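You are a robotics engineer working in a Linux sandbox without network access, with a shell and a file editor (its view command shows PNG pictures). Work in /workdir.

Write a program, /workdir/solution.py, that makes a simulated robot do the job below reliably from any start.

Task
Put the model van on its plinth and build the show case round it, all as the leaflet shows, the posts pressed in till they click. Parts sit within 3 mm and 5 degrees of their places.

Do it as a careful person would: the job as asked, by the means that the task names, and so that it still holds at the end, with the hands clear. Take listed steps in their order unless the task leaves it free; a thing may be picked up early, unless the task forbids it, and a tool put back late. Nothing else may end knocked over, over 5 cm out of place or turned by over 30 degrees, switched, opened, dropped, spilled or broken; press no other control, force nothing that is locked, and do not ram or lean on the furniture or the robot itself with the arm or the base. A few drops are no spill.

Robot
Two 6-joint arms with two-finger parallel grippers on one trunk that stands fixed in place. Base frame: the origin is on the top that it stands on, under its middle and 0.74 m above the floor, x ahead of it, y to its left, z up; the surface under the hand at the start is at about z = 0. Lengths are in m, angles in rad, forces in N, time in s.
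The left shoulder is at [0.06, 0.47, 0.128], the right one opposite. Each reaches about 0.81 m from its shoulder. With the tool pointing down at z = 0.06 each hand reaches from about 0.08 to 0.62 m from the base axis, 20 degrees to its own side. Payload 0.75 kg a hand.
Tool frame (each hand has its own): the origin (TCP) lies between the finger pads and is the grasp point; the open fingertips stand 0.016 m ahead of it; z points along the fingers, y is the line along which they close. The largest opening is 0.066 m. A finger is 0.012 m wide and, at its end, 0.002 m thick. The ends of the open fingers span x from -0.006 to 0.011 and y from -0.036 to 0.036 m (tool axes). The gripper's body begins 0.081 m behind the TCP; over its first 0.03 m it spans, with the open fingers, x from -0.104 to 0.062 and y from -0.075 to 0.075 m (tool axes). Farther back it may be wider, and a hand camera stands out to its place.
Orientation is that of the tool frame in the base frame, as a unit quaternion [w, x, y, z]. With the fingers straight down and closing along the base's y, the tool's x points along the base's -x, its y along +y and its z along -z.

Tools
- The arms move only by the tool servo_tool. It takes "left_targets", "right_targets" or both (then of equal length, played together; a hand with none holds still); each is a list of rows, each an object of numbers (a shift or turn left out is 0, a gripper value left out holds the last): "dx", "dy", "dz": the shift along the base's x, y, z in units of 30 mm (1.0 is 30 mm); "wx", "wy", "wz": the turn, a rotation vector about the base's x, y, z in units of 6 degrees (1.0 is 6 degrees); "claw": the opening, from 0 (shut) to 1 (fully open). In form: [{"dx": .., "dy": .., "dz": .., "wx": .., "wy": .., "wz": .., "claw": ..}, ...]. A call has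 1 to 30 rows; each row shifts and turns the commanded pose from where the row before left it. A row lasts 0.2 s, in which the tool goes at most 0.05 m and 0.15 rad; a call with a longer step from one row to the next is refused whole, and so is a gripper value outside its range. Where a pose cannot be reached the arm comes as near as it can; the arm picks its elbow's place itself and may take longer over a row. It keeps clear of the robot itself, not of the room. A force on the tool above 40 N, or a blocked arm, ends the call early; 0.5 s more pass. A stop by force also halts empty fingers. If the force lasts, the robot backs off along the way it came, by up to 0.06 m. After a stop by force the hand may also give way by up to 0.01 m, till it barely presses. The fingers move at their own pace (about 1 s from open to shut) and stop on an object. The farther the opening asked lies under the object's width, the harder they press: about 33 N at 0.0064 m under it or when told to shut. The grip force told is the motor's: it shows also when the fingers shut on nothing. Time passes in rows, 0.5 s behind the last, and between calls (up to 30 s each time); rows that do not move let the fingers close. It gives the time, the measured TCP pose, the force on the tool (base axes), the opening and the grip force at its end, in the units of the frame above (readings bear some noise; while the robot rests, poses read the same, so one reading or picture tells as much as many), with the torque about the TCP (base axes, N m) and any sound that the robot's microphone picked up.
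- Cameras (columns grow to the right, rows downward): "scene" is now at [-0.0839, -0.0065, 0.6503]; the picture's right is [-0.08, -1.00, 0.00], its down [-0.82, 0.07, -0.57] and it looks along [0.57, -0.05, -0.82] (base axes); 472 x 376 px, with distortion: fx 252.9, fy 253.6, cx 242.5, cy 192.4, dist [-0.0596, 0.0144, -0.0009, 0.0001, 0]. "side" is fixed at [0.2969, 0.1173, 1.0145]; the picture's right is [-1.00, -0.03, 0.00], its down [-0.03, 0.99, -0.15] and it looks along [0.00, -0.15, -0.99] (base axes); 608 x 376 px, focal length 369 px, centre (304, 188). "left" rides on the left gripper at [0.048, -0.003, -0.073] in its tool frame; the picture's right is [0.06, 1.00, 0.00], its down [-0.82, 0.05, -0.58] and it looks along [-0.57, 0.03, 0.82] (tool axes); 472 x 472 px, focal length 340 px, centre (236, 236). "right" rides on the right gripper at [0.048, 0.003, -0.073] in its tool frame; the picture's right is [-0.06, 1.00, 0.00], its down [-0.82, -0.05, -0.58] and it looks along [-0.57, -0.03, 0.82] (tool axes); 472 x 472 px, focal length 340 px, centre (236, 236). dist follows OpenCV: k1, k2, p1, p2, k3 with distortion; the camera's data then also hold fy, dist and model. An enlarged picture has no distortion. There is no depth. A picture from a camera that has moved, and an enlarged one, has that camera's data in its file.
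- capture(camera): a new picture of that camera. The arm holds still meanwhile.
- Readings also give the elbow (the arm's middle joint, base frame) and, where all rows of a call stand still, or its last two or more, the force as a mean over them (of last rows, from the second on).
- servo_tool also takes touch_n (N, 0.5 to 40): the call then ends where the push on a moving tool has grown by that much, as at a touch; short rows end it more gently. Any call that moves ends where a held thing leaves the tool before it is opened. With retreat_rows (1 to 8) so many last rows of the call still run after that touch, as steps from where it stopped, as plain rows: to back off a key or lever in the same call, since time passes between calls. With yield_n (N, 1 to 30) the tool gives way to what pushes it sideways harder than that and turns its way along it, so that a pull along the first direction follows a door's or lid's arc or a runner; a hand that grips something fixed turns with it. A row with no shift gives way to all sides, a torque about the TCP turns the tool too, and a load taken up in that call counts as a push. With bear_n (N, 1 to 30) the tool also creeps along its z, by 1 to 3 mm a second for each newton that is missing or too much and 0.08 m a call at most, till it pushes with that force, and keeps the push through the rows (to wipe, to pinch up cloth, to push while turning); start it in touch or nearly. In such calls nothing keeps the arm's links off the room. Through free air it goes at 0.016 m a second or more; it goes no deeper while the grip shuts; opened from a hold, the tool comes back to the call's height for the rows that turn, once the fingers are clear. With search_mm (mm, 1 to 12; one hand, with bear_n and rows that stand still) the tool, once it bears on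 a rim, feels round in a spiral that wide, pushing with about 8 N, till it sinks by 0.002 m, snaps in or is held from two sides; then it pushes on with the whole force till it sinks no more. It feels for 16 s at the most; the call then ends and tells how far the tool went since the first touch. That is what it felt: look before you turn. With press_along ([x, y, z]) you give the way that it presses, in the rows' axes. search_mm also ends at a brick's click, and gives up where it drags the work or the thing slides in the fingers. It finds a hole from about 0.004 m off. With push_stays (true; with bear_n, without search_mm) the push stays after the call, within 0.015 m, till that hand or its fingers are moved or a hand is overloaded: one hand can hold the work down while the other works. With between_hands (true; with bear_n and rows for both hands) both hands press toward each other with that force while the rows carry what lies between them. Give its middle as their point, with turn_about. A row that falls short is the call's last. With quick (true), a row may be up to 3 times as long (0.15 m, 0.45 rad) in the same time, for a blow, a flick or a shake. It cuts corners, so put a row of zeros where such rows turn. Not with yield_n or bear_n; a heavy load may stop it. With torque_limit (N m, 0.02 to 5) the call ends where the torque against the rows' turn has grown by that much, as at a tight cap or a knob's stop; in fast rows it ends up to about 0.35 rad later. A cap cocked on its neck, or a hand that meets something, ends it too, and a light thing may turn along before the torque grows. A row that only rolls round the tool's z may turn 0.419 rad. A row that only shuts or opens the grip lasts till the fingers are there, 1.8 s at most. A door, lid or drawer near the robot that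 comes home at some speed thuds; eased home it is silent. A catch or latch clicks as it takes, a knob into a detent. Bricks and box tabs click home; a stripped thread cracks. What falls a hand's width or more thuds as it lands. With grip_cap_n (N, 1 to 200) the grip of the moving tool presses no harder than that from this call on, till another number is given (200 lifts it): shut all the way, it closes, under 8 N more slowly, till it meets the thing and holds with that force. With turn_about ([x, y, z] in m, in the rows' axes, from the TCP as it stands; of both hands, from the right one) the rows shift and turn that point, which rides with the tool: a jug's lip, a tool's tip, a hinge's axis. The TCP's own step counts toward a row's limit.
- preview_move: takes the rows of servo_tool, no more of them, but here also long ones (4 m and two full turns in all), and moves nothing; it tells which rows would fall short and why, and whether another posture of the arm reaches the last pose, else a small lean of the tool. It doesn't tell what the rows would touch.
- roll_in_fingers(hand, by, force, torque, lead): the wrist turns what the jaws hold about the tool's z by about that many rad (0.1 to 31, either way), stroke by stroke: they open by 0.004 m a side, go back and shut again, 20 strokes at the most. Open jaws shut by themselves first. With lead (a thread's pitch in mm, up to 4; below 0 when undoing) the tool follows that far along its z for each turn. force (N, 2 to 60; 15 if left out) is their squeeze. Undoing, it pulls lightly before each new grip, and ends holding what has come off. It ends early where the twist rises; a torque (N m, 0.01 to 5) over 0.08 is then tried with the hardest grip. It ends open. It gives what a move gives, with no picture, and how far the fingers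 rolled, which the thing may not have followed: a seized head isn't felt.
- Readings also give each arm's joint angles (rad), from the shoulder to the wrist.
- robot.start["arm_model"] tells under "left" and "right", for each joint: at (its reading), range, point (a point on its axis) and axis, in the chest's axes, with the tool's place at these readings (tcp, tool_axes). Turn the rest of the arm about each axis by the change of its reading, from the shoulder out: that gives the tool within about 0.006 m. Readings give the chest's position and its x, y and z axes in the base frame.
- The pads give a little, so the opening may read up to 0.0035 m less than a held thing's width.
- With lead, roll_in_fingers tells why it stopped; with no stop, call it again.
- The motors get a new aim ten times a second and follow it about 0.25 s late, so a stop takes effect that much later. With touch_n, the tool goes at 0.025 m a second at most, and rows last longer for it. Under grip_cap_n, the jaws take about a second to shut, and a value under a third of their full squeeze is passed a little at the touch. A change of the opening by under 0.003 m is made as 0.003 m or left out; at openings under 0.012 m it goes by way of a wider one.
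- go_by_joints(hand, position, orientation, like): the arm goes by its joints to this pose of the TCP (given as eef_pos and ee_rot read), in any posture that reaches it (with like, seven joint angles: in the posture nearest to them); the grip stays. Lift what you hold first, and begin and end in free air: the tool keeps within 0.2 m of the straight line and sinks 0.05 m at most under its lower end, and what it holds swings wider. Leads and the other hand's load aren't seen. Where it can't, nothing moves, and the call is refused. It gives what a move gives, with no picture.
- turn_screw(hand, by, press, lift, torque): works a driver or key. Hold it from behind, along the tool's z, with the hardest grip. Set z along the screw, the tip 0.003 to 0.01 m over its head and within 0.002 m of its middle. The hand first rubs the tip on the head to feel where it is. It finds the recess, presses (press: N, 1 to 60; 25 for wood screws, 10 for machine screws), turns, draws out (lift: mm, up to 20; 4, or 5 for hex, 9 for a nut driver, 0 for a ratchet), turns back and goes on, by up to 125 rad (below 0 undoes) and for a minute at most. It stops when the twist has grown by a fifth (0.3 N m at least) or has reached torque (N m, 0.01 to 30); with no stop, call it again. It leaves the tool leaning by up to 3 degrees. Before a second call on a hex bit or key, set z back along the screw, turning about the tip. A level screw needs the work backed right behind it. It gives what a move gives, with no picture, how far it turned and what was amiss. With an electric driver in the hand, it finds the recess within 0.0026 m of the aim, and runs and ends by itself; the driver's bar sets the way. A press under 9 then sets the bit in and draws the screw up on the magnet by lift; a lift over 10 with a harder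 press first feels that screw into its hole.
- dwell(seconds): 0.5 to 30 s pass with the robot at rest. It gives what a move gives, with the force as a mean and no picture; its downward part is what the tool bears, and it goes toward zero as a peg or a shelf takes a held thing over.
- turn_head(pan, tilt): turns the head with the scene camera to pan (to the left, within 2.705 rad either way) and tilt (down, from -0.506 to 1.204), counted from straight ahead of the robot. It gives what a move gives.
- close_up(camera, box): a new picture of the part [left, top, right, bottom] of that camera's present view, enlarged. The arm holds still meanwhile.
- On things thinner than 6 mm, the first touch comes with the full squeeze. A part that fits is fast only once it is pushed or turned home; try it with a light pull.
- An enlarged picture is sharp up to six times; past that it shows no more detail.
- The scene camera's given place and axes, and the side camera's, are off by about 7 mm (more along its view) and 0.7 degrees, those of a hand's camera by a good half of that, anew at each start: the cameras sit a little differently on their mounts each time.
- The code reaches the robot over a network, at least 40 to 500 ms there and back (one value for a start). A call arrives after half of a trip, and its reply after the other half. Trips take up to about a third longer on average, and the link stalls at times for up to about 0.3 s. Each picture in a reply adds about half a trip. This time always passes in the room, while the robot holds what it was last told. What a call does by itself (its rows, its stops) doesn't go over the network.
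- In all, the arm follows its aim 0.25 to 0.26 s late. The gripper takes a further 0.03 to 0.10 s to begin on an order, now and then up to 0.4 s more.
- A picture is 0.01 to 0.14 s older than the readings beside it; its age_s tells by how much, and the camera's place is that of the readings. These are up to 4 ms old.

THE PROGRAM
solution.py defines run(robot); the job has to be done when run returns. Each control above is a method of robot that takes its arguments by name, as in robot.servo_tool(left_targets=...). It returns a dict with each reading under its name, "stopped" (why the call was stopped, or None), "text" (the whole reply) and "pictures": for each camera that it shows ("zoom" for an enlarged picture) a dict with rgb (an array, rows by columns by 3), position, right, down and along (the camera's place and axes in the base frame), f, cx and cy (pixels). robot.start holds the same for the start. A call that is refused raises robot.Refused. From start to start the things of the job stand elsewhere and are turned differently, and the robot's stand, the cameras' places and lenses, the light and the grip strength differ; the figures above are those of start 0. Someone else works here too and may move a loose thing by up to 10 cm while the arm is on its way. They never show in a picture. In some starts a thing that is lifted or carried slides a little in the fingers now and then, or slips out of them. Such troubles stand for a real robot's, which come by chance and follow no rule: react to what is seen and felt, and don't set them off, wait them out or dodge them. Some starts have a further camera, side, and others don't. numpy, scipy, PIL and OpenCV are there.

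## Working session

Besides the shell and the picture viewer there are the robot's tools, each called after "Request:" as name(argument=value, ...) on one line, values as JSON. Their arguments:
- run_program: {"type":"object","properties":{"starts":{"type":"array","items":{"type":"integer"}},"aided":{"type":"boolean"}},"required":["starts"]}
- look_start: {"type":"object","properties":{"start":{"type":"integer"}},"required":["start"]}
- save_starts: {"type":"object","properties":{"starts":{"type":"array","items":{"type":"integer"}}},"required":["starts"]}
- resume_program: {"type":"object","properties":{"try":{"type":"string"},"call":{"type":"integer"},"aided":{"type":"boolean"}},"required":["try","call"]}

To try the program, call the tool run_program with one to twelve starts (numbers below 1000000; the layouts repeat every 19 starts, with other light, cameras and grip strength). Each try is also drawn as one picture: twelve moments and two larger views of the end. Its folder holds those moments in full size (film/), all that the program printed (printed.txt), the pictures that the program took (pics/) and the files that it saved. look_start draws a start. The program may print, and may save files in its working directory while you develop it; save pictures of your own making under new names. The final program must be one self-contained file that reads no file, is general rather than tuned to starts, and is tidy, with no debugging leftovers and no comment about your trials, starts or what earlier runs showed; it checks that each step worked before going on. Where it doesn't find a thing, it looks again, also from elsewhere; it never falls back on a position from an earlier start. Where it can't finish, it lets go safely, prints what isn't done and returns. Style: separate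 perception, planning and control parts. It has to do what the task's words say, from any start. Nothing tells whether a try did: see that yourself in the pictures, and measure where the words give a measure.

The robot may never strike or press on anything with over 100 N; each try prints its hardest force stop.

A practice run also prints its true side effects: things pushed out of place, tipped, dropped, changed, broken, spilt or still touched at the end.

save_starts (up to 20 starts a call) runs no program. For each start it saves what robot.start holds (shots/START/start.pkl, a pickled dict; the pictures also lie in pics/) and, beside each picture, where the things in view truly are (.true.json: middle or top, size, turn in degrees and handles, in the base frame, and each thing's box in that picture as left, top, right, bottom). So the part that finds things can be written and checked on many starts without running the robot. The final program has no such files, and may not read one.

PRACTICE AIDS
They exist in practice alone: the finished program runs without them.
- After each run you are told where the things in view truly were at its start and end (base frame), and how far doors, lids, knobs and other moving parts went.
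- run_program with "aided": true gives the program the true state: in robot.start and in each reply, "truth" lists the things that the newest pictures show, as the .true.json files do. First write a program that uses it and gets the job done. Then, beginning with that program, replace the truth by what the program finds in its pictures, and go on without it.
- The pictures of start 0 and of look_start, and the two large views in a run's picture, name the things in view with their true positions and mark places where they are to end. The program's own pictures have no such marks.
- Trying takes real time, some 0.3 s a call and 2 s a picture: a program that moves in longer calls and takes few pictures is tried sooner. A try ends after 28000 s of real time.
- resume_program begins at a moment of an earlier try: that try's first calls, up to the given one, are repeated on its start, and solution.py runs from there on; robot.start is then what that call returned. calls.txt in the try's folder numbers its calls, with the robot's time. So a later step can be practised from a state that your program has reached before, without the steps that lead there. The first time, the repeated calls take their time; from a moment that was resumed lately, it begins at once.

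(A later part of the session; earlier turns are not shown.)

View /workdir/runs/003_start0/film.png

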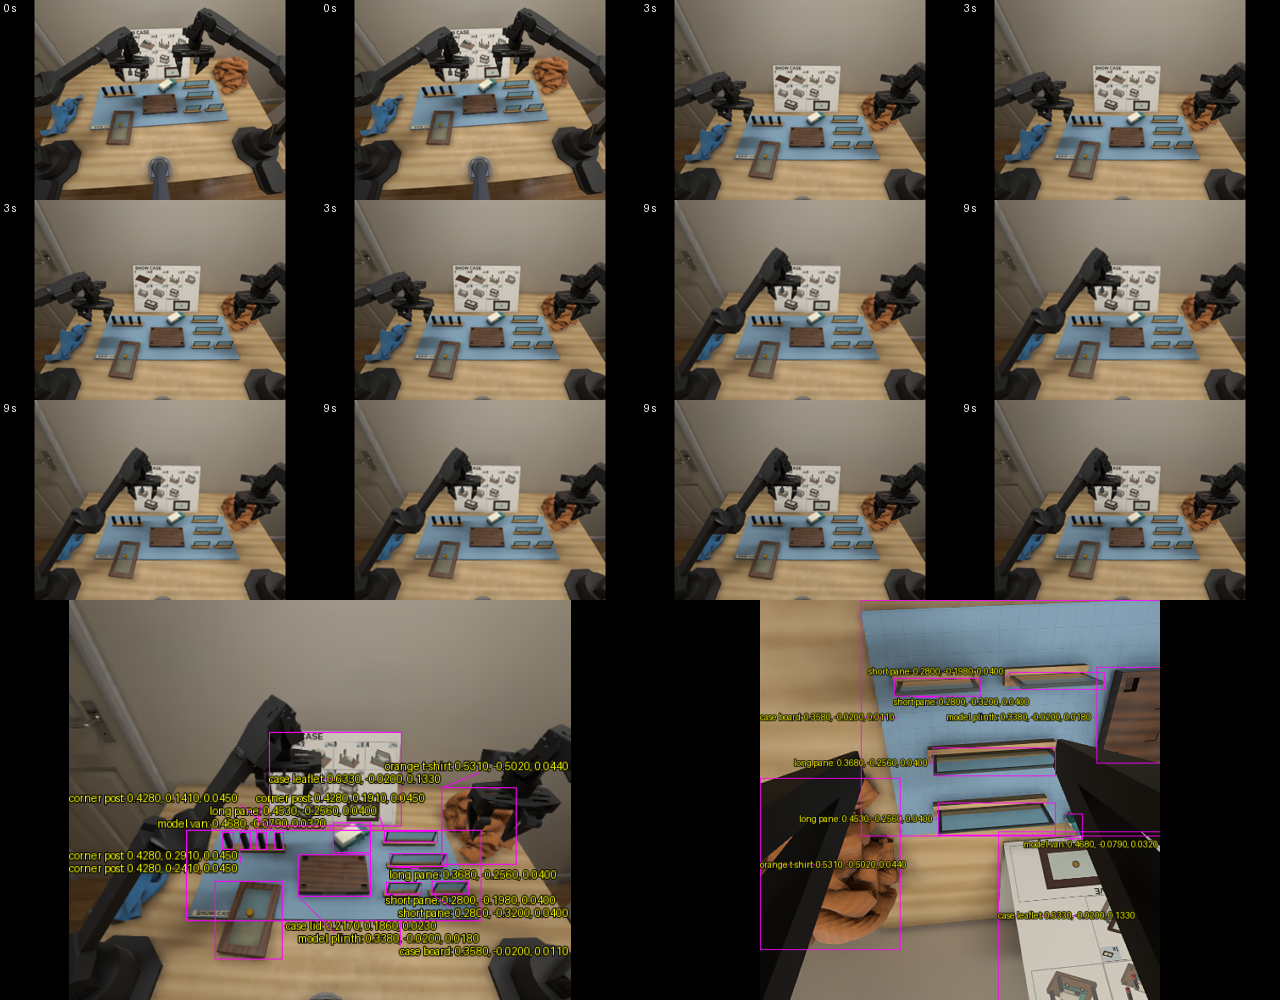

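```bash
cd /workdir; cat > mont.py <<'E'
import sys,cv2,numpy as np
def mont(files,out,cols=3,scale=1.0,flip=False,gamma=1.0):
    ims=[cv2.imread(f) if isinstance(f,str) else f for f in files]
    if flip: ims=[i[::-1,::-1] for i in ims]
    h=max(i.shape[0] for i in ims); w=max(i.shape[1] for i in ims)
    o=[]
    for k,i in enumerate(ims):
        c=np.zeros((h,w,3),np.uint8); c[:i.shape[0],:i.shape[1]]=i
        if gamma!=1: c=(255*(c/255.)**gamma).astype(np.uint8)
        c=cv2.resize(c,None,fx=scale,fy=scale,interpolation=cv2.INTER_AREA if scale<1 else cv2.INTER_CUBIC)
        if isinstance(files[k],str): cv2.putText(c,files[k].split('/')[-1][:-4],(2,12),0,0.45,(0,255,255),1)
        o.append(c)
    cols=min(cols,len(o))
    while len(o)%cols: o.append(o[0]*0)
    cv2.imwrite(out,np.vstack([np.hstack(o[i:i+cols]) for i in range(0,len(o),cols)]))
if __name__=='__main__':
    import argparse
    a=argparse.ArgumentParser(); a.add_argument('f',nargs='+'); a.add_argument('-c',type=int,default=3); a.add_argument('-s',type=float,default=1); a.add_argument('-r',action='store_true'); a.add_argument('-g',type=float,default=1); a.add_argument('-o',default='pics/m.png')
    x=a.parse_args(); mont(x.f,x.o,x.c,x.s,x.r,x.g)
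E
P=runs/003_start0/pics; python3 mont.py $P/005_zoom.png $P/007_zoom.png $P/006_zoom.png $P/008_zoom.png -c 2 -s 1.5
```

```text
(no output)
```

View /workdir/pics/m.png

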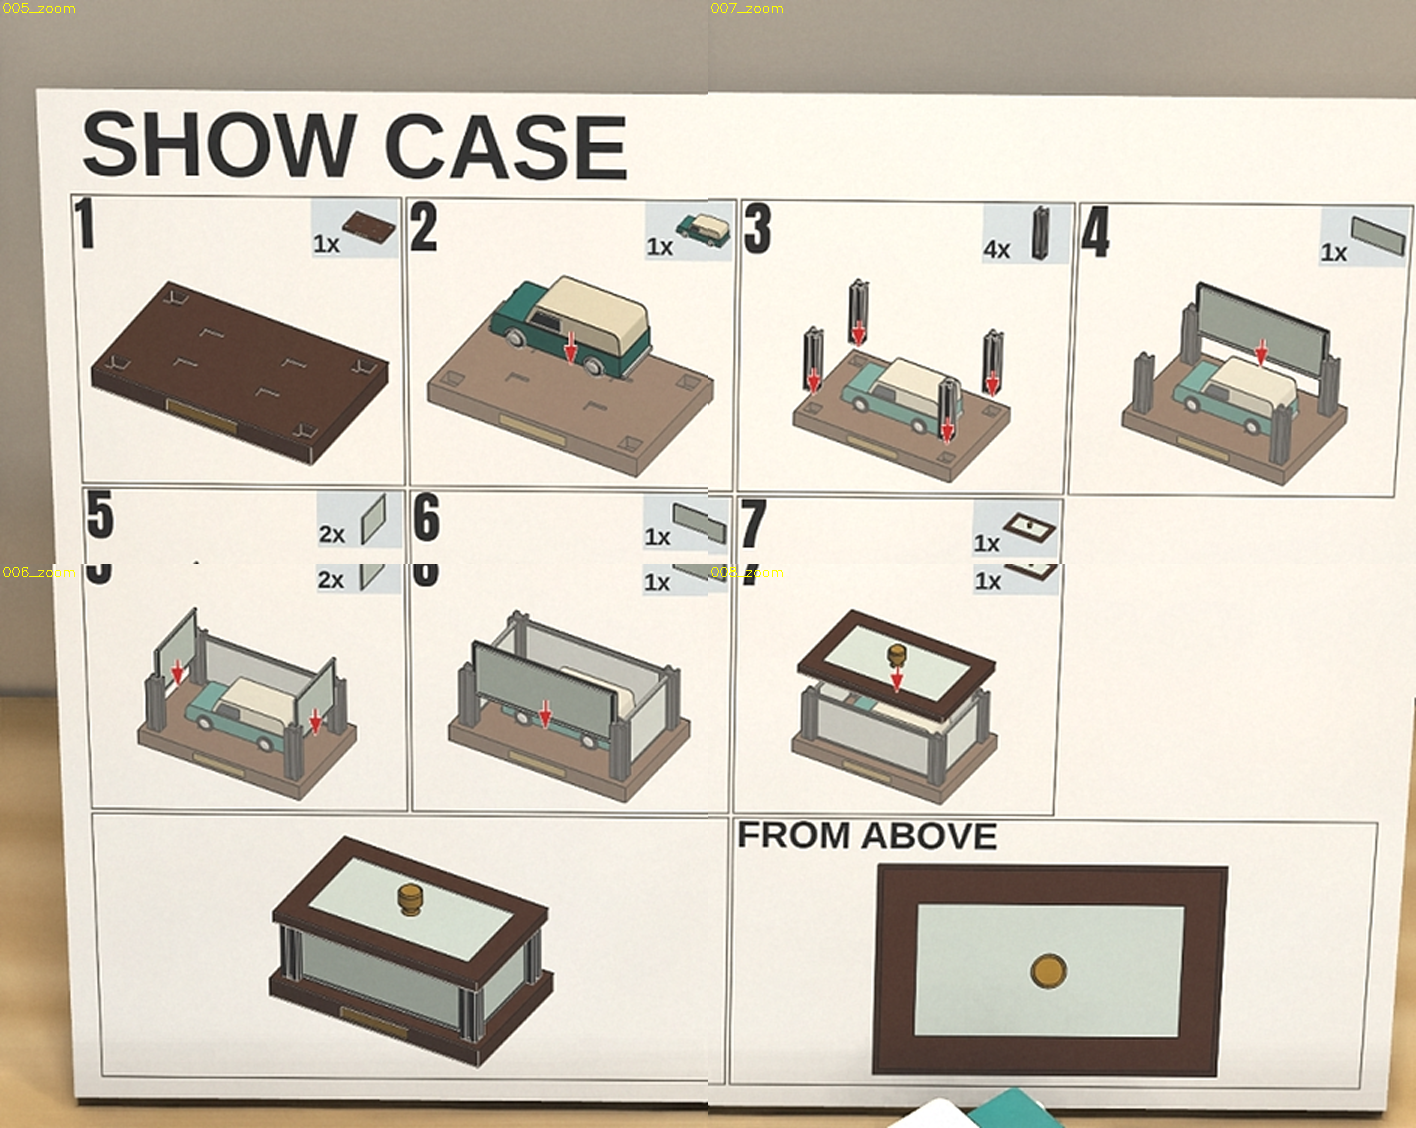

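```bash
cd /workdir; cat > dev.py <<'E'
import numpy as np, pickle, time
from scipy.spatial.transform import Rotation as Rot
def quat2R(q): return Rot.from_quat([q[1],q[2],q[3],q[0]]).as_matrix()
def rv(v): return Rot.from_rotvec(v).as_matrix()
def vr(R): return Rot.from_matrix(R).as_rotvec()
DOWN=np.diag([-1.,1,-1])
def down(yaw=0,pitch=0): return rv([0,0,np.radians(yaw)])@rv([0,np.radians(pitch),0])@DOWN
class Bot:
    def __init__(s,robot):
        s.r=robot; s.last=robot.start; s.n=0; s.log=[]
        s.cmd={h:s.pose(h) for h in('left','right')}
    def pose(s,h): return np.array(s.last[h+'_eef_pos']),quat2R(s.last[h+'_ee_rot'])
    def rows(s,h,rows,**kw):
        s.last=s.r.servo_tool(**{h+'_targets':rows},**kw)
        return s.last
    def go(s,h,p,R=None,claw=None,step=0.03,rstep=0.12,hold=1,**kw):
        p0,R0=s.pose(h)
        if R is None: R=R0
        d=np.array(p)-p0; w=vr(R@R0.T)
        n=int(max(1,np.ceil(np.linalg.norm(d)/step),np.ceil(np.linalg.norm(w)/rstep)))
        row=dict(zip(('dx','dy','dz'),map(float,d/n/0.03))); row.update(zip(('wx','wy','wz'),map(float,w/n/np.radians(6))))
        if claw is not None: row['claw']=claw
        return s.rows(h,[row]*n+[{'dx':0}]*hold,**kw)
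    def show(s,h,tag=''):
        r=s.last
        print(tag,h,'t',r['t'],r[h+'_eef_pos'],np.round(np.degrees(vr(quat2R(r[h+'_ee_rot'])@DOWN.T)),1),'F',r[h+'_wrist_force'],'T',r[h+'_torque'],'o',r[h+'_opening'],r[h+'_grip_force'],r['stopped'],[l for l in r['text'].split('\n') if not l.startswith(('t:','left_','right_','chest','head','left joints','right joints'))])
    def cap(s,c,tag=None):
        r=s.r.capture(camera=c); p=r['pictures'][c]
        s.log.append(dict(tag=tag,cam=c,pic=p,read={k:v for k,v in s.last.items() if k not in('pictures','text','truth')},truth=r.get('truth')))
        return p
    def zoom(s,c,box,tag=None):
        r=s.r.close_up(camera=c,box=[int(round(b)) for b in box]); p=r['pictures']['zoom']
        s.log.append(dict(tag=tag,cam=c,pic=p,box=box,read={k:v for k,v in s.last.items() if k not in('pictures','text','truth')},truth=r.get('truth')))
        return p
    def zoom_at(s,c,pic,X,z,tag=None):
        u=proj(pic,X); H,W=pic['rgb'].shape[:2]; w=W/z/2; h=H/z/2
        u0=np.clip(u[0],w,W-w); v0=np.clip(u[1],h,H-h)
        return s.zoom(c,[u0-w,v0-h,u0+w,v0+h],tag)
    def save(s): pickle.dump(s.log,open('log.pkl','wb'))
def proj(p,X):
    d=np.array(X)-p['position']; z=d@p['along']
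    return np.array([p['cx']+p['f']*(d@p['right'])/z, p['cy']+p['f']*(d@p['down'])/z])
E
cat > solution.py <<'E'
import sys; sys.path.insert(0,'/workdir')
from dev import *
def run(robot):
    b=Bot(robot)
    b.go('left',[0.28,0.33,0.22],down()); b.go('right',[0.28,-0.35,0.24],down())
    robot.turn_head(pan=0,tilt=0.98)
    p=b.cap('scene')
    for X in ([0.338,-0.02,0.028],[0.428,0.216,0.04],[0.468,-0.079,0.03],[0.217,0.186,0.02],[0.28,-0.25,0.04],[0.41,-0.256,0.04]):
        b.zoom_at('scene',p,X,5)
    b.go('left',[0.40,0.166,0.13],down()); b.show('left')
    p=b.cap('left'); b.zoom_at('left',p,[0.428,0.166,0.06],2)
    b.go('left',[0.428,0.191,0.11],down()); b.show('left')
    p=b.cap('left'); b.zoom_at('left',p,[0.428,0.191,0.081],4);
    b.go('left',[0.47,0.191,0.11],down(0,20)); b.show('left')
    p=b.cap('left'); b.zoom_at('left',p,[0.428,0.191,0.081],4);
    b.go('left',[0.40,0.1,0.15],down());
    b.go('left',[0.30,-0.02,0.14],down()); b.show('left')
    p=b.cap('left')
    b.go('left',[0.30,0.05,0.07],down()); b.show('left')
    p=b.cap('left'); b.zoom_at('left',p,[0.293,0.06,0.028],4)
    b.go('left',[0.25,0.186,0.12],down()); 
    b.go('left',[0.19,0.186,0.10],down()); b.show('left')
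    p=b.cap('left'); b.zoom_at('left',p,[0.217,0.186,0.03],3)
    b.go('left',[0.28,0.33,0.22],down());
    b.go('right',[0.27,-0.198,0.12],down()); b.show('right')
    p=b.cap('right'); b.zoom_at('right',p,[0.28,-0.23,0.05],3)
    b.go('right',[0.42,-0.079,0.12],down()); b.show('right')
    p=b.cap('right')
    b.go('right',[0.368,-0.256,0.12],down(90)); b.show('right')
    p=b.cap('right')
    b.save()
E
```

```text
(no output)
```

Request:
run_program(starts=[0], aided=true)

```text
start 0: the program ran to its end; ended at 40 s after 37 calls; force stops 0; side effects: none; picture: runs/004_start0/film.png
truly, at the start (base frame, m): model van middle [0.468, -0.079, 0.032], turned 128.0 degrees; long pane middle [0.368, -0.256, 0.04], turned -90.0 degrees; short pane middle [0.28, -0.198, 0.04], turned -90.0 degrees; long pane middle [0.453, -0.256, 0.04], turned -90.0 degrees; short pane middle [0.28, -0.32, 0.04], turned -90.0 degrees; case lid middle [0.217, 0.186, 0.023], turned -5.0 degrees; corner post middle [0.428, 0.291, 0.045], turned -90.0 degrees; corner post middle [0.428, 0.241, 0.045], turned -90.0 degrees; corner post middle [0.428, 0.191, 0.045], turned -90.0 degrees; corner post middle [0.428, 0.141, 0.045], turned -90.0 degrees; model plinth middle [0.338, -0.02, 0.018], turned -90.0 degrees; case board middle [0.358, -0.02, 0.011], turned -90.0 degrees; case leaflet middle [0.633, -0.02, 0.133], turned -90.0 degrees
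truly, at the end (base frame, m): model van middle [0.468, -0.079, 0.032], turned 128.0 degrees; long pane middle [0.368, -0.256, 0.04], turned -90.0 degrees; short pane middle [0.28, -0.198, 0.04], turned -90.0 degrees; long pane middle [0.453, -0.256, 0.04], turned -90.0 degrees; short pane middle [0.28, -0.32, 0.04], turned -90.0 degrees; case lid middle [0.217, 0.186, 0.023], turned -5.0 degrees; corner post middle [0.428, 0.291, 0.045], turned -90.0 degrees; corner post middle [0.428, 0.241, 0.045], turned -90.0 degrees; corner post middle [0.428, 0.191, 0.045], turned -90.0 degrees; corner post middle [0.428, 0.141, 0.045], turned -90.0 degrees; case board middle [0.358, -0.02, 0.011], turned -90.0 degrees; model plinth middle [0.338, -0.02, 0.018], turned -90.0 degrees; polishing cloth middle [0.315, 0.507, 0.019], its own corners [[0.46, 0.467, 0.001], [0.338, 0.456, 0.001], [0.221, 0.608, 0.018], [0.314, 0.469, 0.042]], 23% lying open; orange t-shirt middle [0.531, -0.502, 0.044], its own corners (two of the hem, then the upper outer ends) [[0.523, -0.408, 0.003], [0.549, -0.512, 0.002], [0.402, -0.421, 0.012], [0.59, -0.433, 0.001]], the middle of its top edge [0.499, -0.612, 0.005], 12% lying open; case leaflet middle [0.633, -0.02, 0.133], turned -90.0 degrees
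 left t 11.4 [0.398, 0.1701, 0.1274] [-0.2 -0.1 -0.1] F [-10.1, 8.6, -2.1] T [-0.22, -0.09, -0.02] o 0.066 0.0 None []
 left t 13.5 [0.426, 0.1907, 0.1103] [0.1 0.1 0. ] F [-10.9, 8.4, -0.8] T [0.14, 0.21, 0.04] o 0.066 0.1 None []
 left t 15.9 [0.4731, 0.1895, 0.1088] [ 0.  19.8  0.1] F [-20.2, 11.8, -3.9] T [0.01, -0.22, 0.04] o 0.066 0.0 None []
 left t 20.7 [0.3, -0.0174, 0.1489] [-0.3 -1.   0.3] F [-9.4, 20.6, -6.1] T [-0.28, -0.02, -0.04] o 0.066 0.0 None []
 left t 22.8 [0.3005, 0.0516, 0.062] [0.6 0.1 0.1] F [9.0, -16.0, -1.9] T [0.28, 0.03, 0.01] o 0.066 0.0 None []
 left t 27.2 [0.1904, 0.1886, 0.103] [0.1 0.1 0.1] F [4.9, -9.8, 0.4] T [0.18, 0.2, 0.04] o 0.066 0.2 None []
 right t 32.6 [0.2668, -0.2037, 0.1196] [-0.3 -0.2  0.3] F [-5.2, -8.1, -0.6] T [-0.17, 0.23, 0.01] o 0.066 0.1 None []
 right t 35.7 [0.4224, -0.0747, 0.1175] [-0.1 -0.2 -0.2] F [-14.2, -15.5, -4.3] T [0.14, -0.27, -0.01] o 0.066 0.0 None []
 right t 39.8 [0.3689, -0.2551, 0.1186] [ 1.4  2.  89.7] F [10.7, 8.2, -0.2] T [-0.07, -0.09, -0.03] o 0.066 0.1 None []
```

```bash
cd /workdir; P=runs/004_start0/pics; ls $P/*.png | xargs -n1 basename | tr '\n' ' '; python3 mont.py $(ls $P/*zoom.png | head -6) -c 3 -s 1.3; python3 mont.py $(ls $P/*.png | tail -n +12) -c 4 -s 1 -r -g 0.7 -o pics/m2.png
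```

```text
000_left.png 000_right.png 000_scene.png 000_side.png 005_scene.png 006_zoom.png 007_zoom.png 008_zoom.png 009_zoom.png 010_zoom.png 011_zoom.png 013_left.png 014_zoom.png 017_left.png 018_zoom.png 020_left.png 021_zoom.png 025_left.png 027_left.png 028_zoom.png 032_left.png 033_zoom.png 037_right.png 038_zoom.png 040_right.png 043_right.png 
```

View /workdir/pics/m.png

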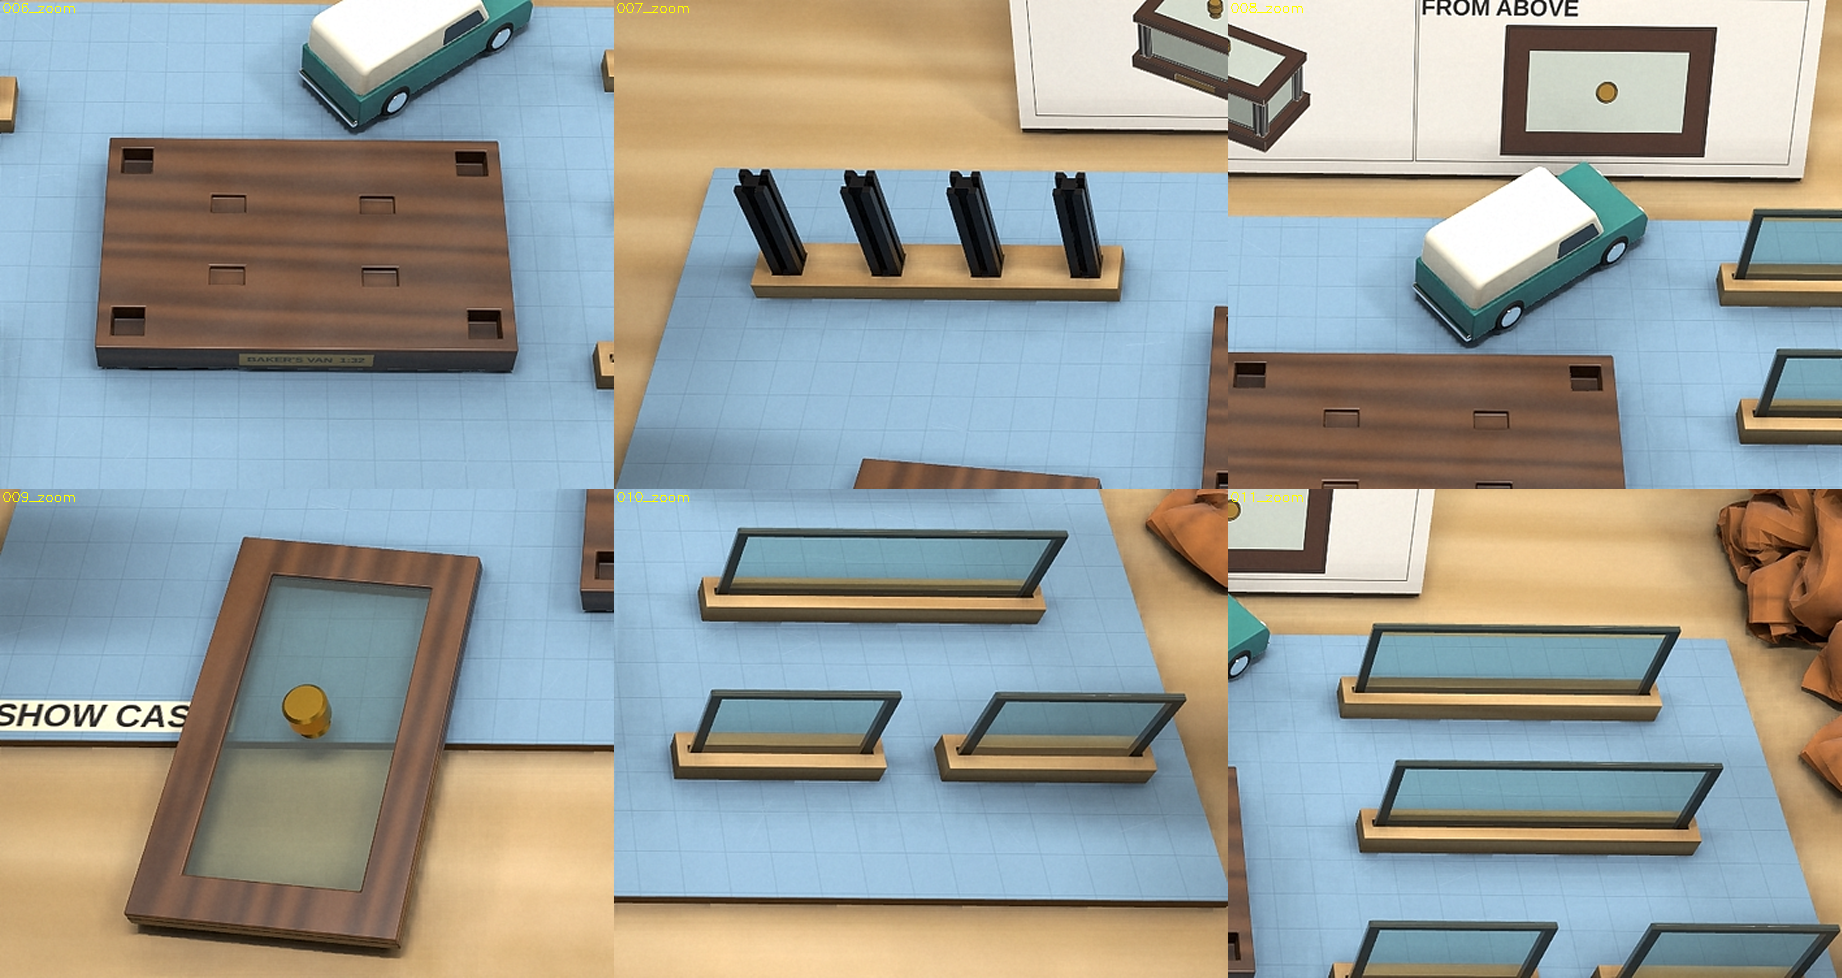

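View /workdir/pics/m2.png

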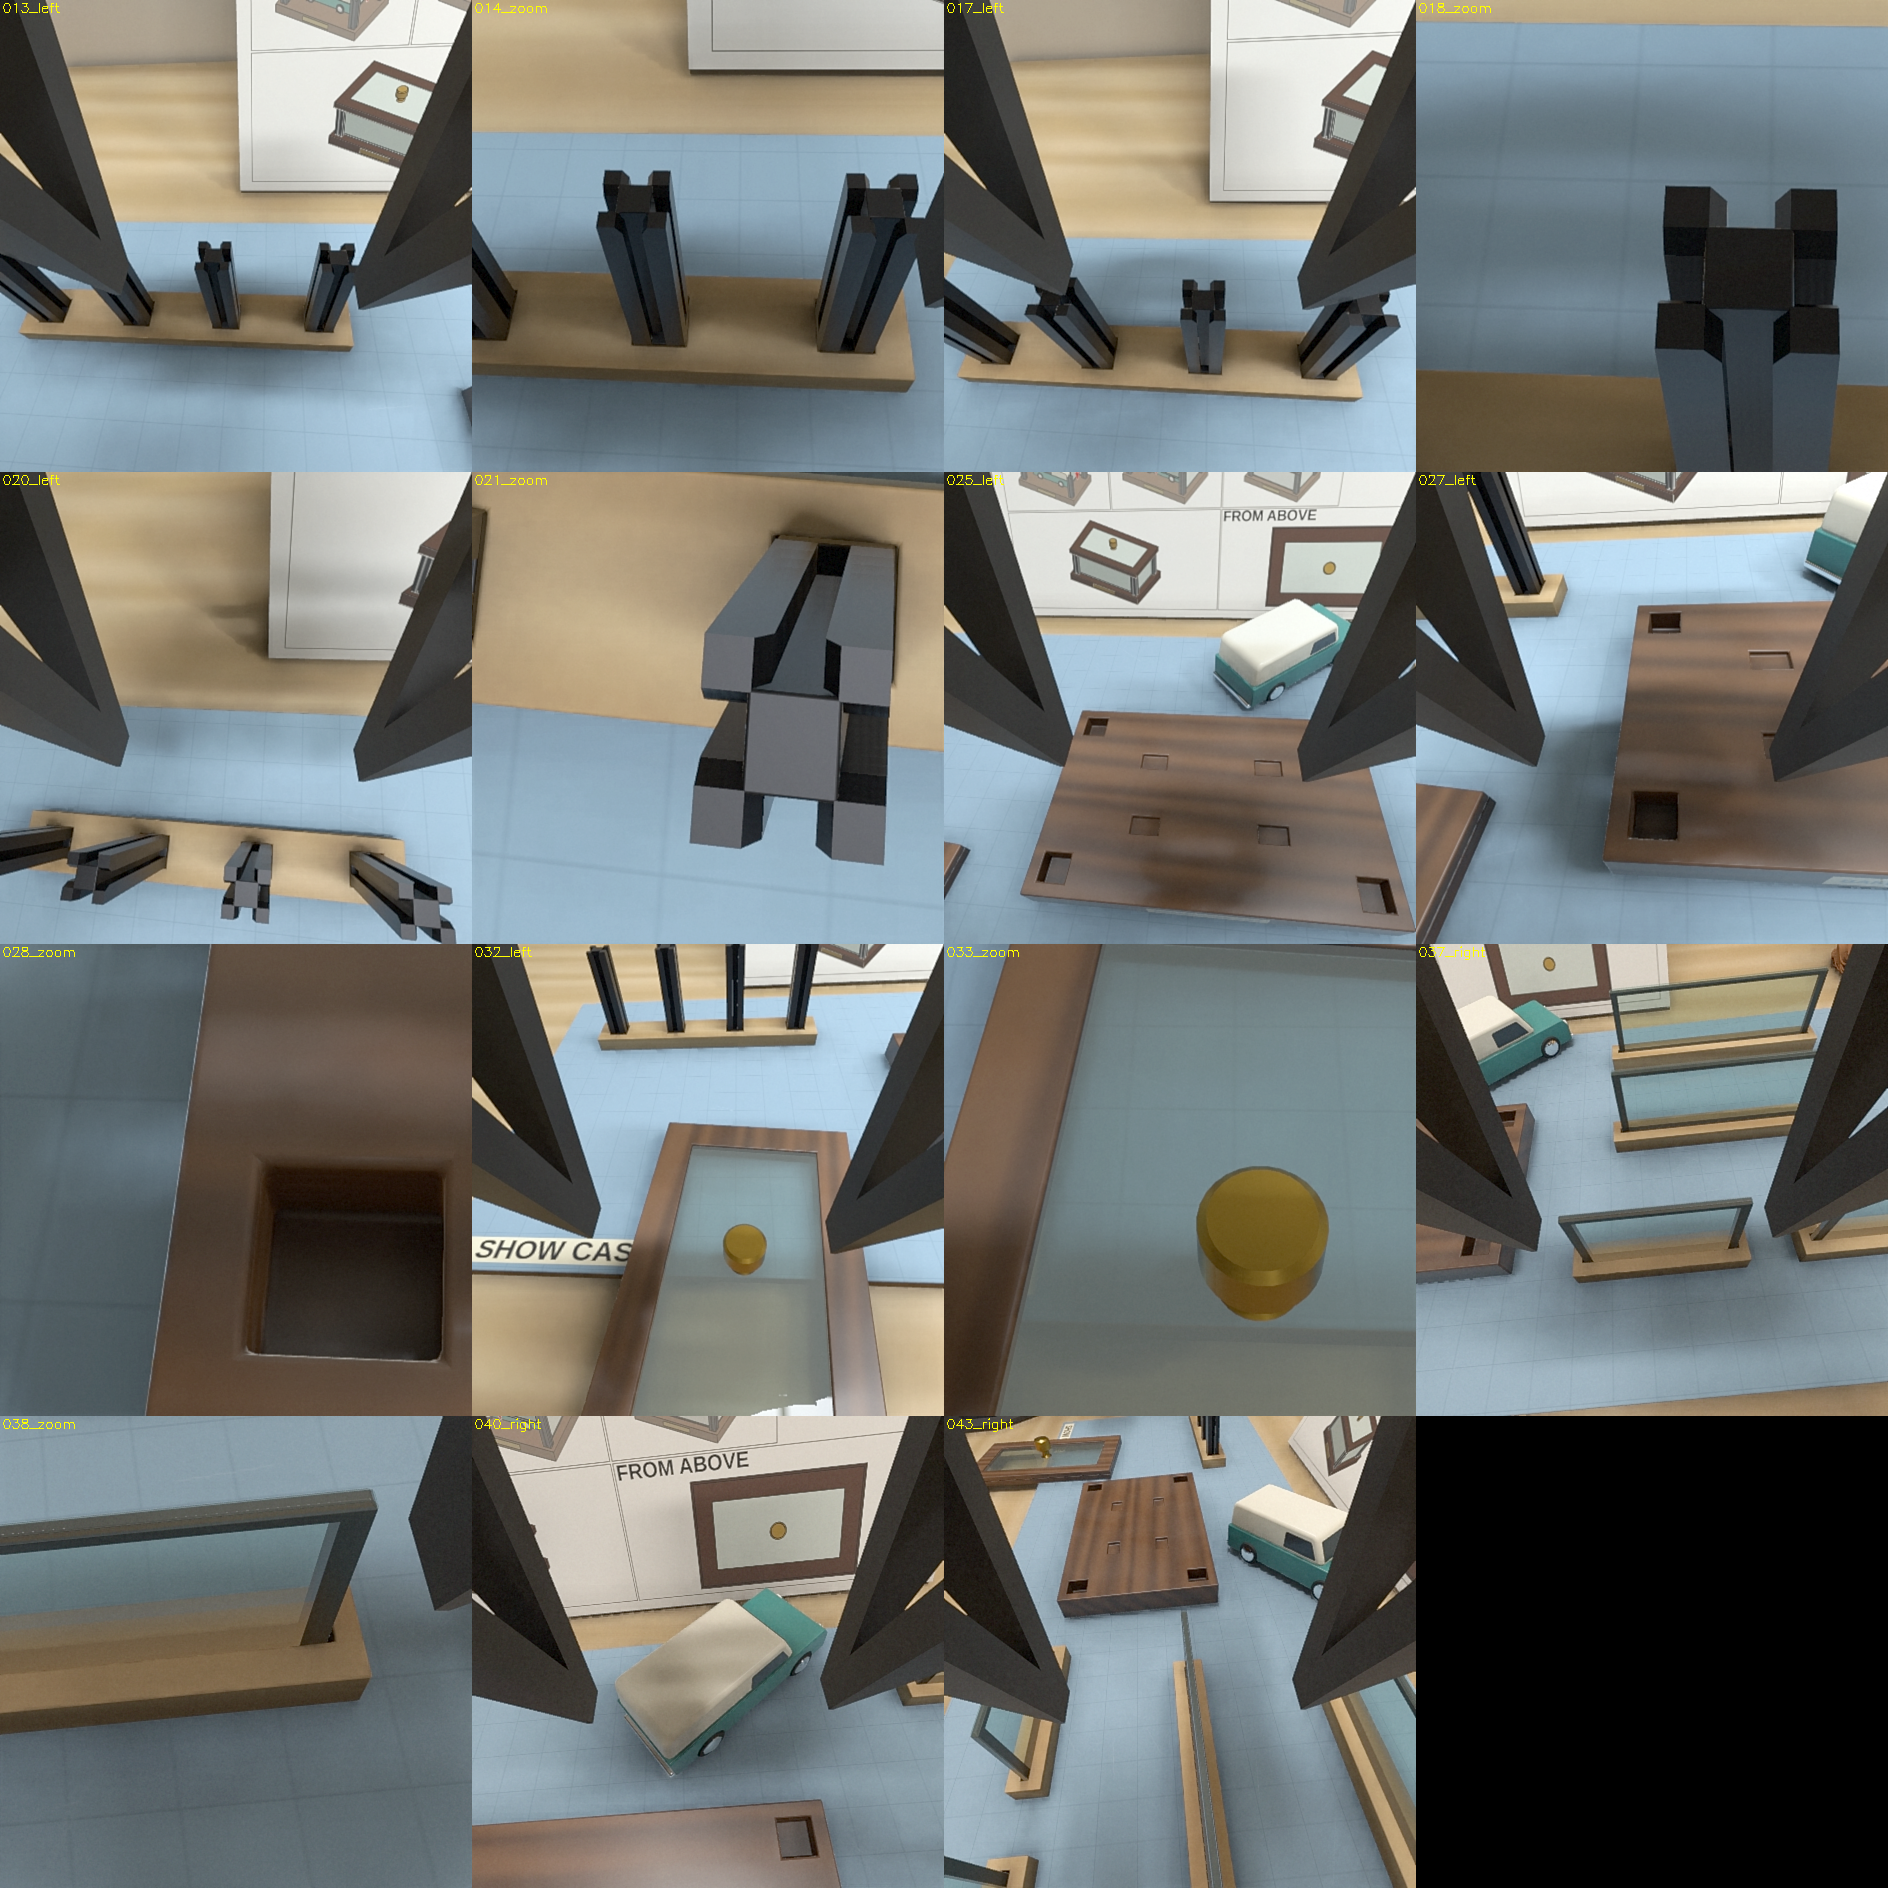

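```bash
cd /workdir; cat >> dev.py <<'E'

class Kin:
    J=[0,1,3,4,5,6]
    def __init__(s,m,chest=(0,0,0.128)):
        s.at=np.array(m['at'])[s.J]; s.pt=np.array(m['point'])[s.J]+chest; a=np.array(m['axis'])[s.J]; s.ax=a/np.linalg.norm(a,axis=1)[:,None]
        s.range=np.array(m['range'])[s.J]; s.tcp=np.array(m['tcp'])+chest
        U,_,V=np.linalg.svd(np.array(m['tool_axes']).T); s.R=U@V
    def fk(s,q):
        R=np.eye(3); t=np.zeros(3); P=[];A=[]
        for i in range(6):
            P.append(R@s.pt[i]+t); A.append(R@s.ax[i])
            Q=rv(s.ax[i]*(q[i]-s.at[i])); t=t+R@(s.pt[i]-Q@s.pt[i]); R=R@Q
        p=R@s.tcp+t; P=np.array(P);A=np.array(A)
        return p,R@s.R,np.vstack([np.cross(A,p-P).T,A.T])
    def ik(s,p,R,q):
        q=np.array(q,float)
        for i in range(60):
            p0,R0,J=s.fk(q); e=np.r_[p-p0,vr(R@R0.T)]
            if np.abs(e).max()<1e-7: break
            d=np.linalg.solve(J.T@J+1e-6*np.eye(6),J.T@e); q+=d*min(1,0.3/np.abs(d).max())
        return q,np.abs(e).max()
class Bot2(Bot):
    def __init__(s,robot):
        super().__init__(robot); s.k={h:Kin(robot.start['arm_model'][h]) for h in('left','right')}
    def go(s,h,p,R=None,claw=None,step=0.03,rstep=0.12,hold=1,**kw):
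        p0,R0=s.cmd[h]
        if R is None: R=R0
        d=np.array(p)-p0; w=vr(R@R0.T)
        n=int(max(1,np.ceil(np.linalg.norm(d)/step),np.ceil(np.linalg.norm(w)/rstep)))
        row=dict(zip(('dx','dy','dz'),map(float,d/n/0.03))); row.update(zip(('wx','wy','wz'),map(float,w/n/np.radians(6))))
        if claw is not None: row['claw']=claw
        s.cmd[h]=(np.array(p,float),R)
        return s.rows(h,[row]*n+[{'dx':0}]*hold,**kw)
    def q(s,h): return np.array(s.last[h+'_joint angles'])[Kin.J]
    def err(s,h,tag=''):
        p,R=s.pose(h); k=s.k[h]; q,_=k.ik(p,R,s.q(h)); qc,_=k.ik(*s.cmd[h],q); J=k.fk(q)[2]
        tau=J.T@np.r_[s.last[h+'_wrist_force'],s.last[h+'_torque']]
        np.set_printoptions(suppress=True,linewidth=200)
        print(tag,'t',s.last['t'],'p',np.round(p*1e3,1),'e',np.round((p-s.cmd[h][0])*1e3,1),'dq',np.round((qc-q)*1e3,1),'tau',np.round(tau,2),s.last['stopped'] or '')
E
cat > solution.py <<'E'
import sys; sys.path.insert(0,'/workdir')
from dev import *
def run(robot):
    b=Bot2(robot); h='left'
    b.go('right',[0.28,-0.35,0.24],down())
    P=np.array([0.30,0.06,0.11])
    b.go(h,P,down(-90)); b.err(h,'arr')
    for i in range(4):
        b.last=robot.dwell(seconds=[0.5,1,2,5][i]); b.err(h,'dw')
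    b.cap(h,'step')
    for ax in range(3):
        for d in (0.5,0.5,1,1,1,-0.5,-0.5,-1,-1,-1,-1):
            P=P.copy(); P[ax]+=d*1e-3
            b.go(h,P,hold=3); b.err(h,f'ax{ax} {d}')
            if d in(1,-1): b.cap(h,'step')
    b.save()
E
```

```text
(no output)
```

Request:
run_program(starts=[0])

```text
start 0: the program ran to its end; ended at 77 s after 61 calls; force stops 0; side effects: none; picture: runs/005_start0/film.png
truly, at the start (base frame, m): model van middle [0.468, -0.079, 0.032], turned 128.0 degrees; long pane middle [0.368, -0.256, 0.04], turned -90.0 degrees; short pane middle [0.28, -0.198, 0.04], turned -90.0 degrees; long pane middle [0.453, -0.256, 0.04], turned -90.0 degrees; short pane middle [0.28, -0.32, 0.04], turned -90.0 degrees; case lid middle [0.217, 0.186, 0.023], turned -5.0 degrees; corner post middle [0.428, 0.291, 0.045], turned -90.0 degrees; corner post middle [0.428, 0.241, 0.045], turned -90.0 degrees; corner post middle [0.428, 0.191, 0.045], turned -90.0 degrees; corner post middle [0.428, 0.141, 0.045], turned -90.0 degrees; model plinth middle [0.338, -0.02, 0.018], turned -90.0 degrees; case board middle [0.358, -0.02, 0.011], turned -90.0 degrees; case leaflet middle [0.633, -0.02, 0.133], turned -90.0 degrees
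truly, at the end (base frame, m): model van middle [0.468, -0.079, 0.032], turned 128.0 degrees; long pane middle [0.368, -0.256, 0.04], turned -90.0 degrees; short pane middle [0.28, -0.198, 0.04], turned -90.0 degrees; long pane middle [0.453, -0.256, 0.04], turned -90.0 degrees; short pane middle [0.28, -0.32, 0.04], turned -90.0 degrees; case lid middle [0.217, 0.186, 0.023], turned -5.0 degrees; corner post middle [0.428, 0.291, 0.045], turned -90.0 degrees; corner post middle [0.428, 0.241, 0.045], turned -90.0 degrees; corner post middle [0.428, 0.191, 0.045], turned -90.0 degrees; corner post middle [0.428, 0.141, 0.045], turned -90.0 degrees; model plinth middle [0.338, -0.02, 0.018], turned -90.0 degrees; case board middle [0.358, -0.02, 0.011], turned -90.0 degrees; case leaflet middle [0.633, -0.02, 0.133], turned -90.0 degrees; orange t-shirt middle [0.531, -0.502, 0.044], its own corners (two of the hem, then the upper outer ends) [[0.523, -0.408, 0.003], [0.549, -0.512, 0.002], [0.402, -0.421, 0.012], [0.59, -0.433, 0.001]], the middle of its top edge [0.499, -0.612, 0.005], 12% lying open; polishing cloth middle [0.315, 0.507, 0.019], its own corners [[0.46, 0.467, 0.001], [0.338, 0.456, 0.001], [0.221, 0.608, 0.018], [0.314, 0.469, 0.042]], 23% lying open

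ax1 1 t 46.1 p [298.5  64.3 105.9] e [-0.5  0.3 -4.1] dq [ 10.1 -20.   17.9 -25.8 -24.6   9.9] tau [ 0.4  -0.77 -3.87  0.21 -2.54  0.03] 
ax1 -0.5 t 48.0 p [298.5  64.9 105.8] e [-0.5  1.4 -4.2] dq [ 11.3 -16.8  12.3 -25.7 -22.3  11.1] tau [-0.02 -0.43 -3.68  0.   -2.58  0.01] 
ax1 -0.5 t 49.6 p [298.5  64.9 105.8] e [-0.5  1.9 -4.2] dq [ 11.8 -15.3   9.9 -25.7 -21.4  11.7] tau [ 0.   -0.44 -3.01  0.04 -1.99 -0.01] 
ax1 -1 t 51.1 p [298.5  65.  106. ] e [-0.5  3.  -4. ] dq [ 13.  -11.8   5.  -25.7 -19.9  12.8] tau [-0.42  1.07  1.54 -0.23  0.49 -0.03] 
ax1 -1 t 53.0 p [298.5  64.4 106.5] e [-0.5  3.4 -3.5] dq [ 13.4 -10.2   4.1 -25.7 -20.7  13.2] tau [-0.32  1.71  2.94 -0.14  1.34  0.  ] 
ax1 -1 t 54.9 p [299.3  63.5 108.5] e [ 0.3  3.5 -1.5] dq [ 14.4  -5.7   3.7 -24.3 -19.   13.7] tau [-0.16  1.63  3.59 -0.14  1.84 -0.03] 
ax1 -1 t 56.9 p [299.3  63.2 108.8] e [ 0.3  4.2 -1.2] dq [ 15.1  -3.3   0.9 -24.3 -18.5  14.4] tau [-0.46  1.46  2.84 -0.26  1.38 -0.01] 
ax2 0.5 t 58.7 p [299.   62.9 108.8] e [ 0.   3.9 -1.7] dq [ 14.2  -4.1   0.4 -24.3 -17.2  13.5] tau [-0.32  1.25  3.21 -0.2   1.74 -0.03] 
ax2 0.5 t 60.3 p [298.9  62.8 109.6] e [-0.1  3.8 -1.4] dq [ 14.1  -5.3   3.5 -24.7 -21.   13.5] tau [-0.13  1.02  2.41 -0.09  1.33 -0.01] 
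ax2 1 t 61.8 p [298.8  62.7 110. ] e [-0.2  3.7 -2. ] dq [ 13.9  -5.9   2.3 -24.7 -19.3  13.1] tau [-0.08  1.48  3.54 -0.05  1.92  0.02] 
ax2 1 t 63.7 p [298.7  62.8 110.2] e [-0.3  3.8 -2.8] dq [ 13.8  -6.   -0.2 -24.7 -16.6  13.1] tau [-0.2   1.65  3.23 -0.18  1.56 -0.02] 
ax2 1 t 65.6 p [298.6  62.9 110.5] e [-0.4  3.9 -3.5] dq [ 13.9  -7.4  -0.4 -25.2 -17.   13.2] tau [-0.13  1.08  2.12 -0.08  0.97 -0.01] 
ax2 -0.5 t 67.5 p [298.9  61.9 111.6] e [-0.1  2.9 -1.9] dq [ 13.   -7.    4.6 -24.3 -18.4  12. ] tau [-0.18  0.35  0.9  -0.1   0.52 -0.03] 
ax2 -0.5 t 69.0 p [298.9  61.8 111.7] e [-0.1  2.8 -1.3] dq [ 12.9  -6.9   6.4 -24.3 -20.3  11.9] tau [ 0.03  0.45  0.89 -0.    0.48 -0.  ] 
ax2 -1 t 70.6 p [298.9  61.7 111.8] e [-0.1  2.7 -0.2] dq [ 12.8  -6.4   9.3 -24.3 -23.8  11.8] tau [-0.08  0.34  1.05 -0.06  0.77 -0.02] 
ax2 -1 t 72.5 p [299.   61.4 111.8] e [0.  2.4 0.8] dq [ 13.2  -5.   10.5 -25.7 -23.9  12.6] tau [-0.21 -0.26  0.23 -0.14  0.48 -0.05] 
ax2 -1 t 74.5 p [299.3  60.9 111.7] e [0.3 1.9 1.7] dq [ 13.   -5.   13.6 -25.2 -25.1  12.3] tau [ 0.06 -0.94 -0.66  0.01  0.12 -0.01] 
ax2 -1 t 76.4 p [299.5  60.5 111.4] e [0.5 1.5 2.4] dq [ 12.7  -4.6  15.4 -24.8 -25.3  12. ] tau [-0.13 -1.06 -1.25 -0.06 -0.32  0.01]
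```

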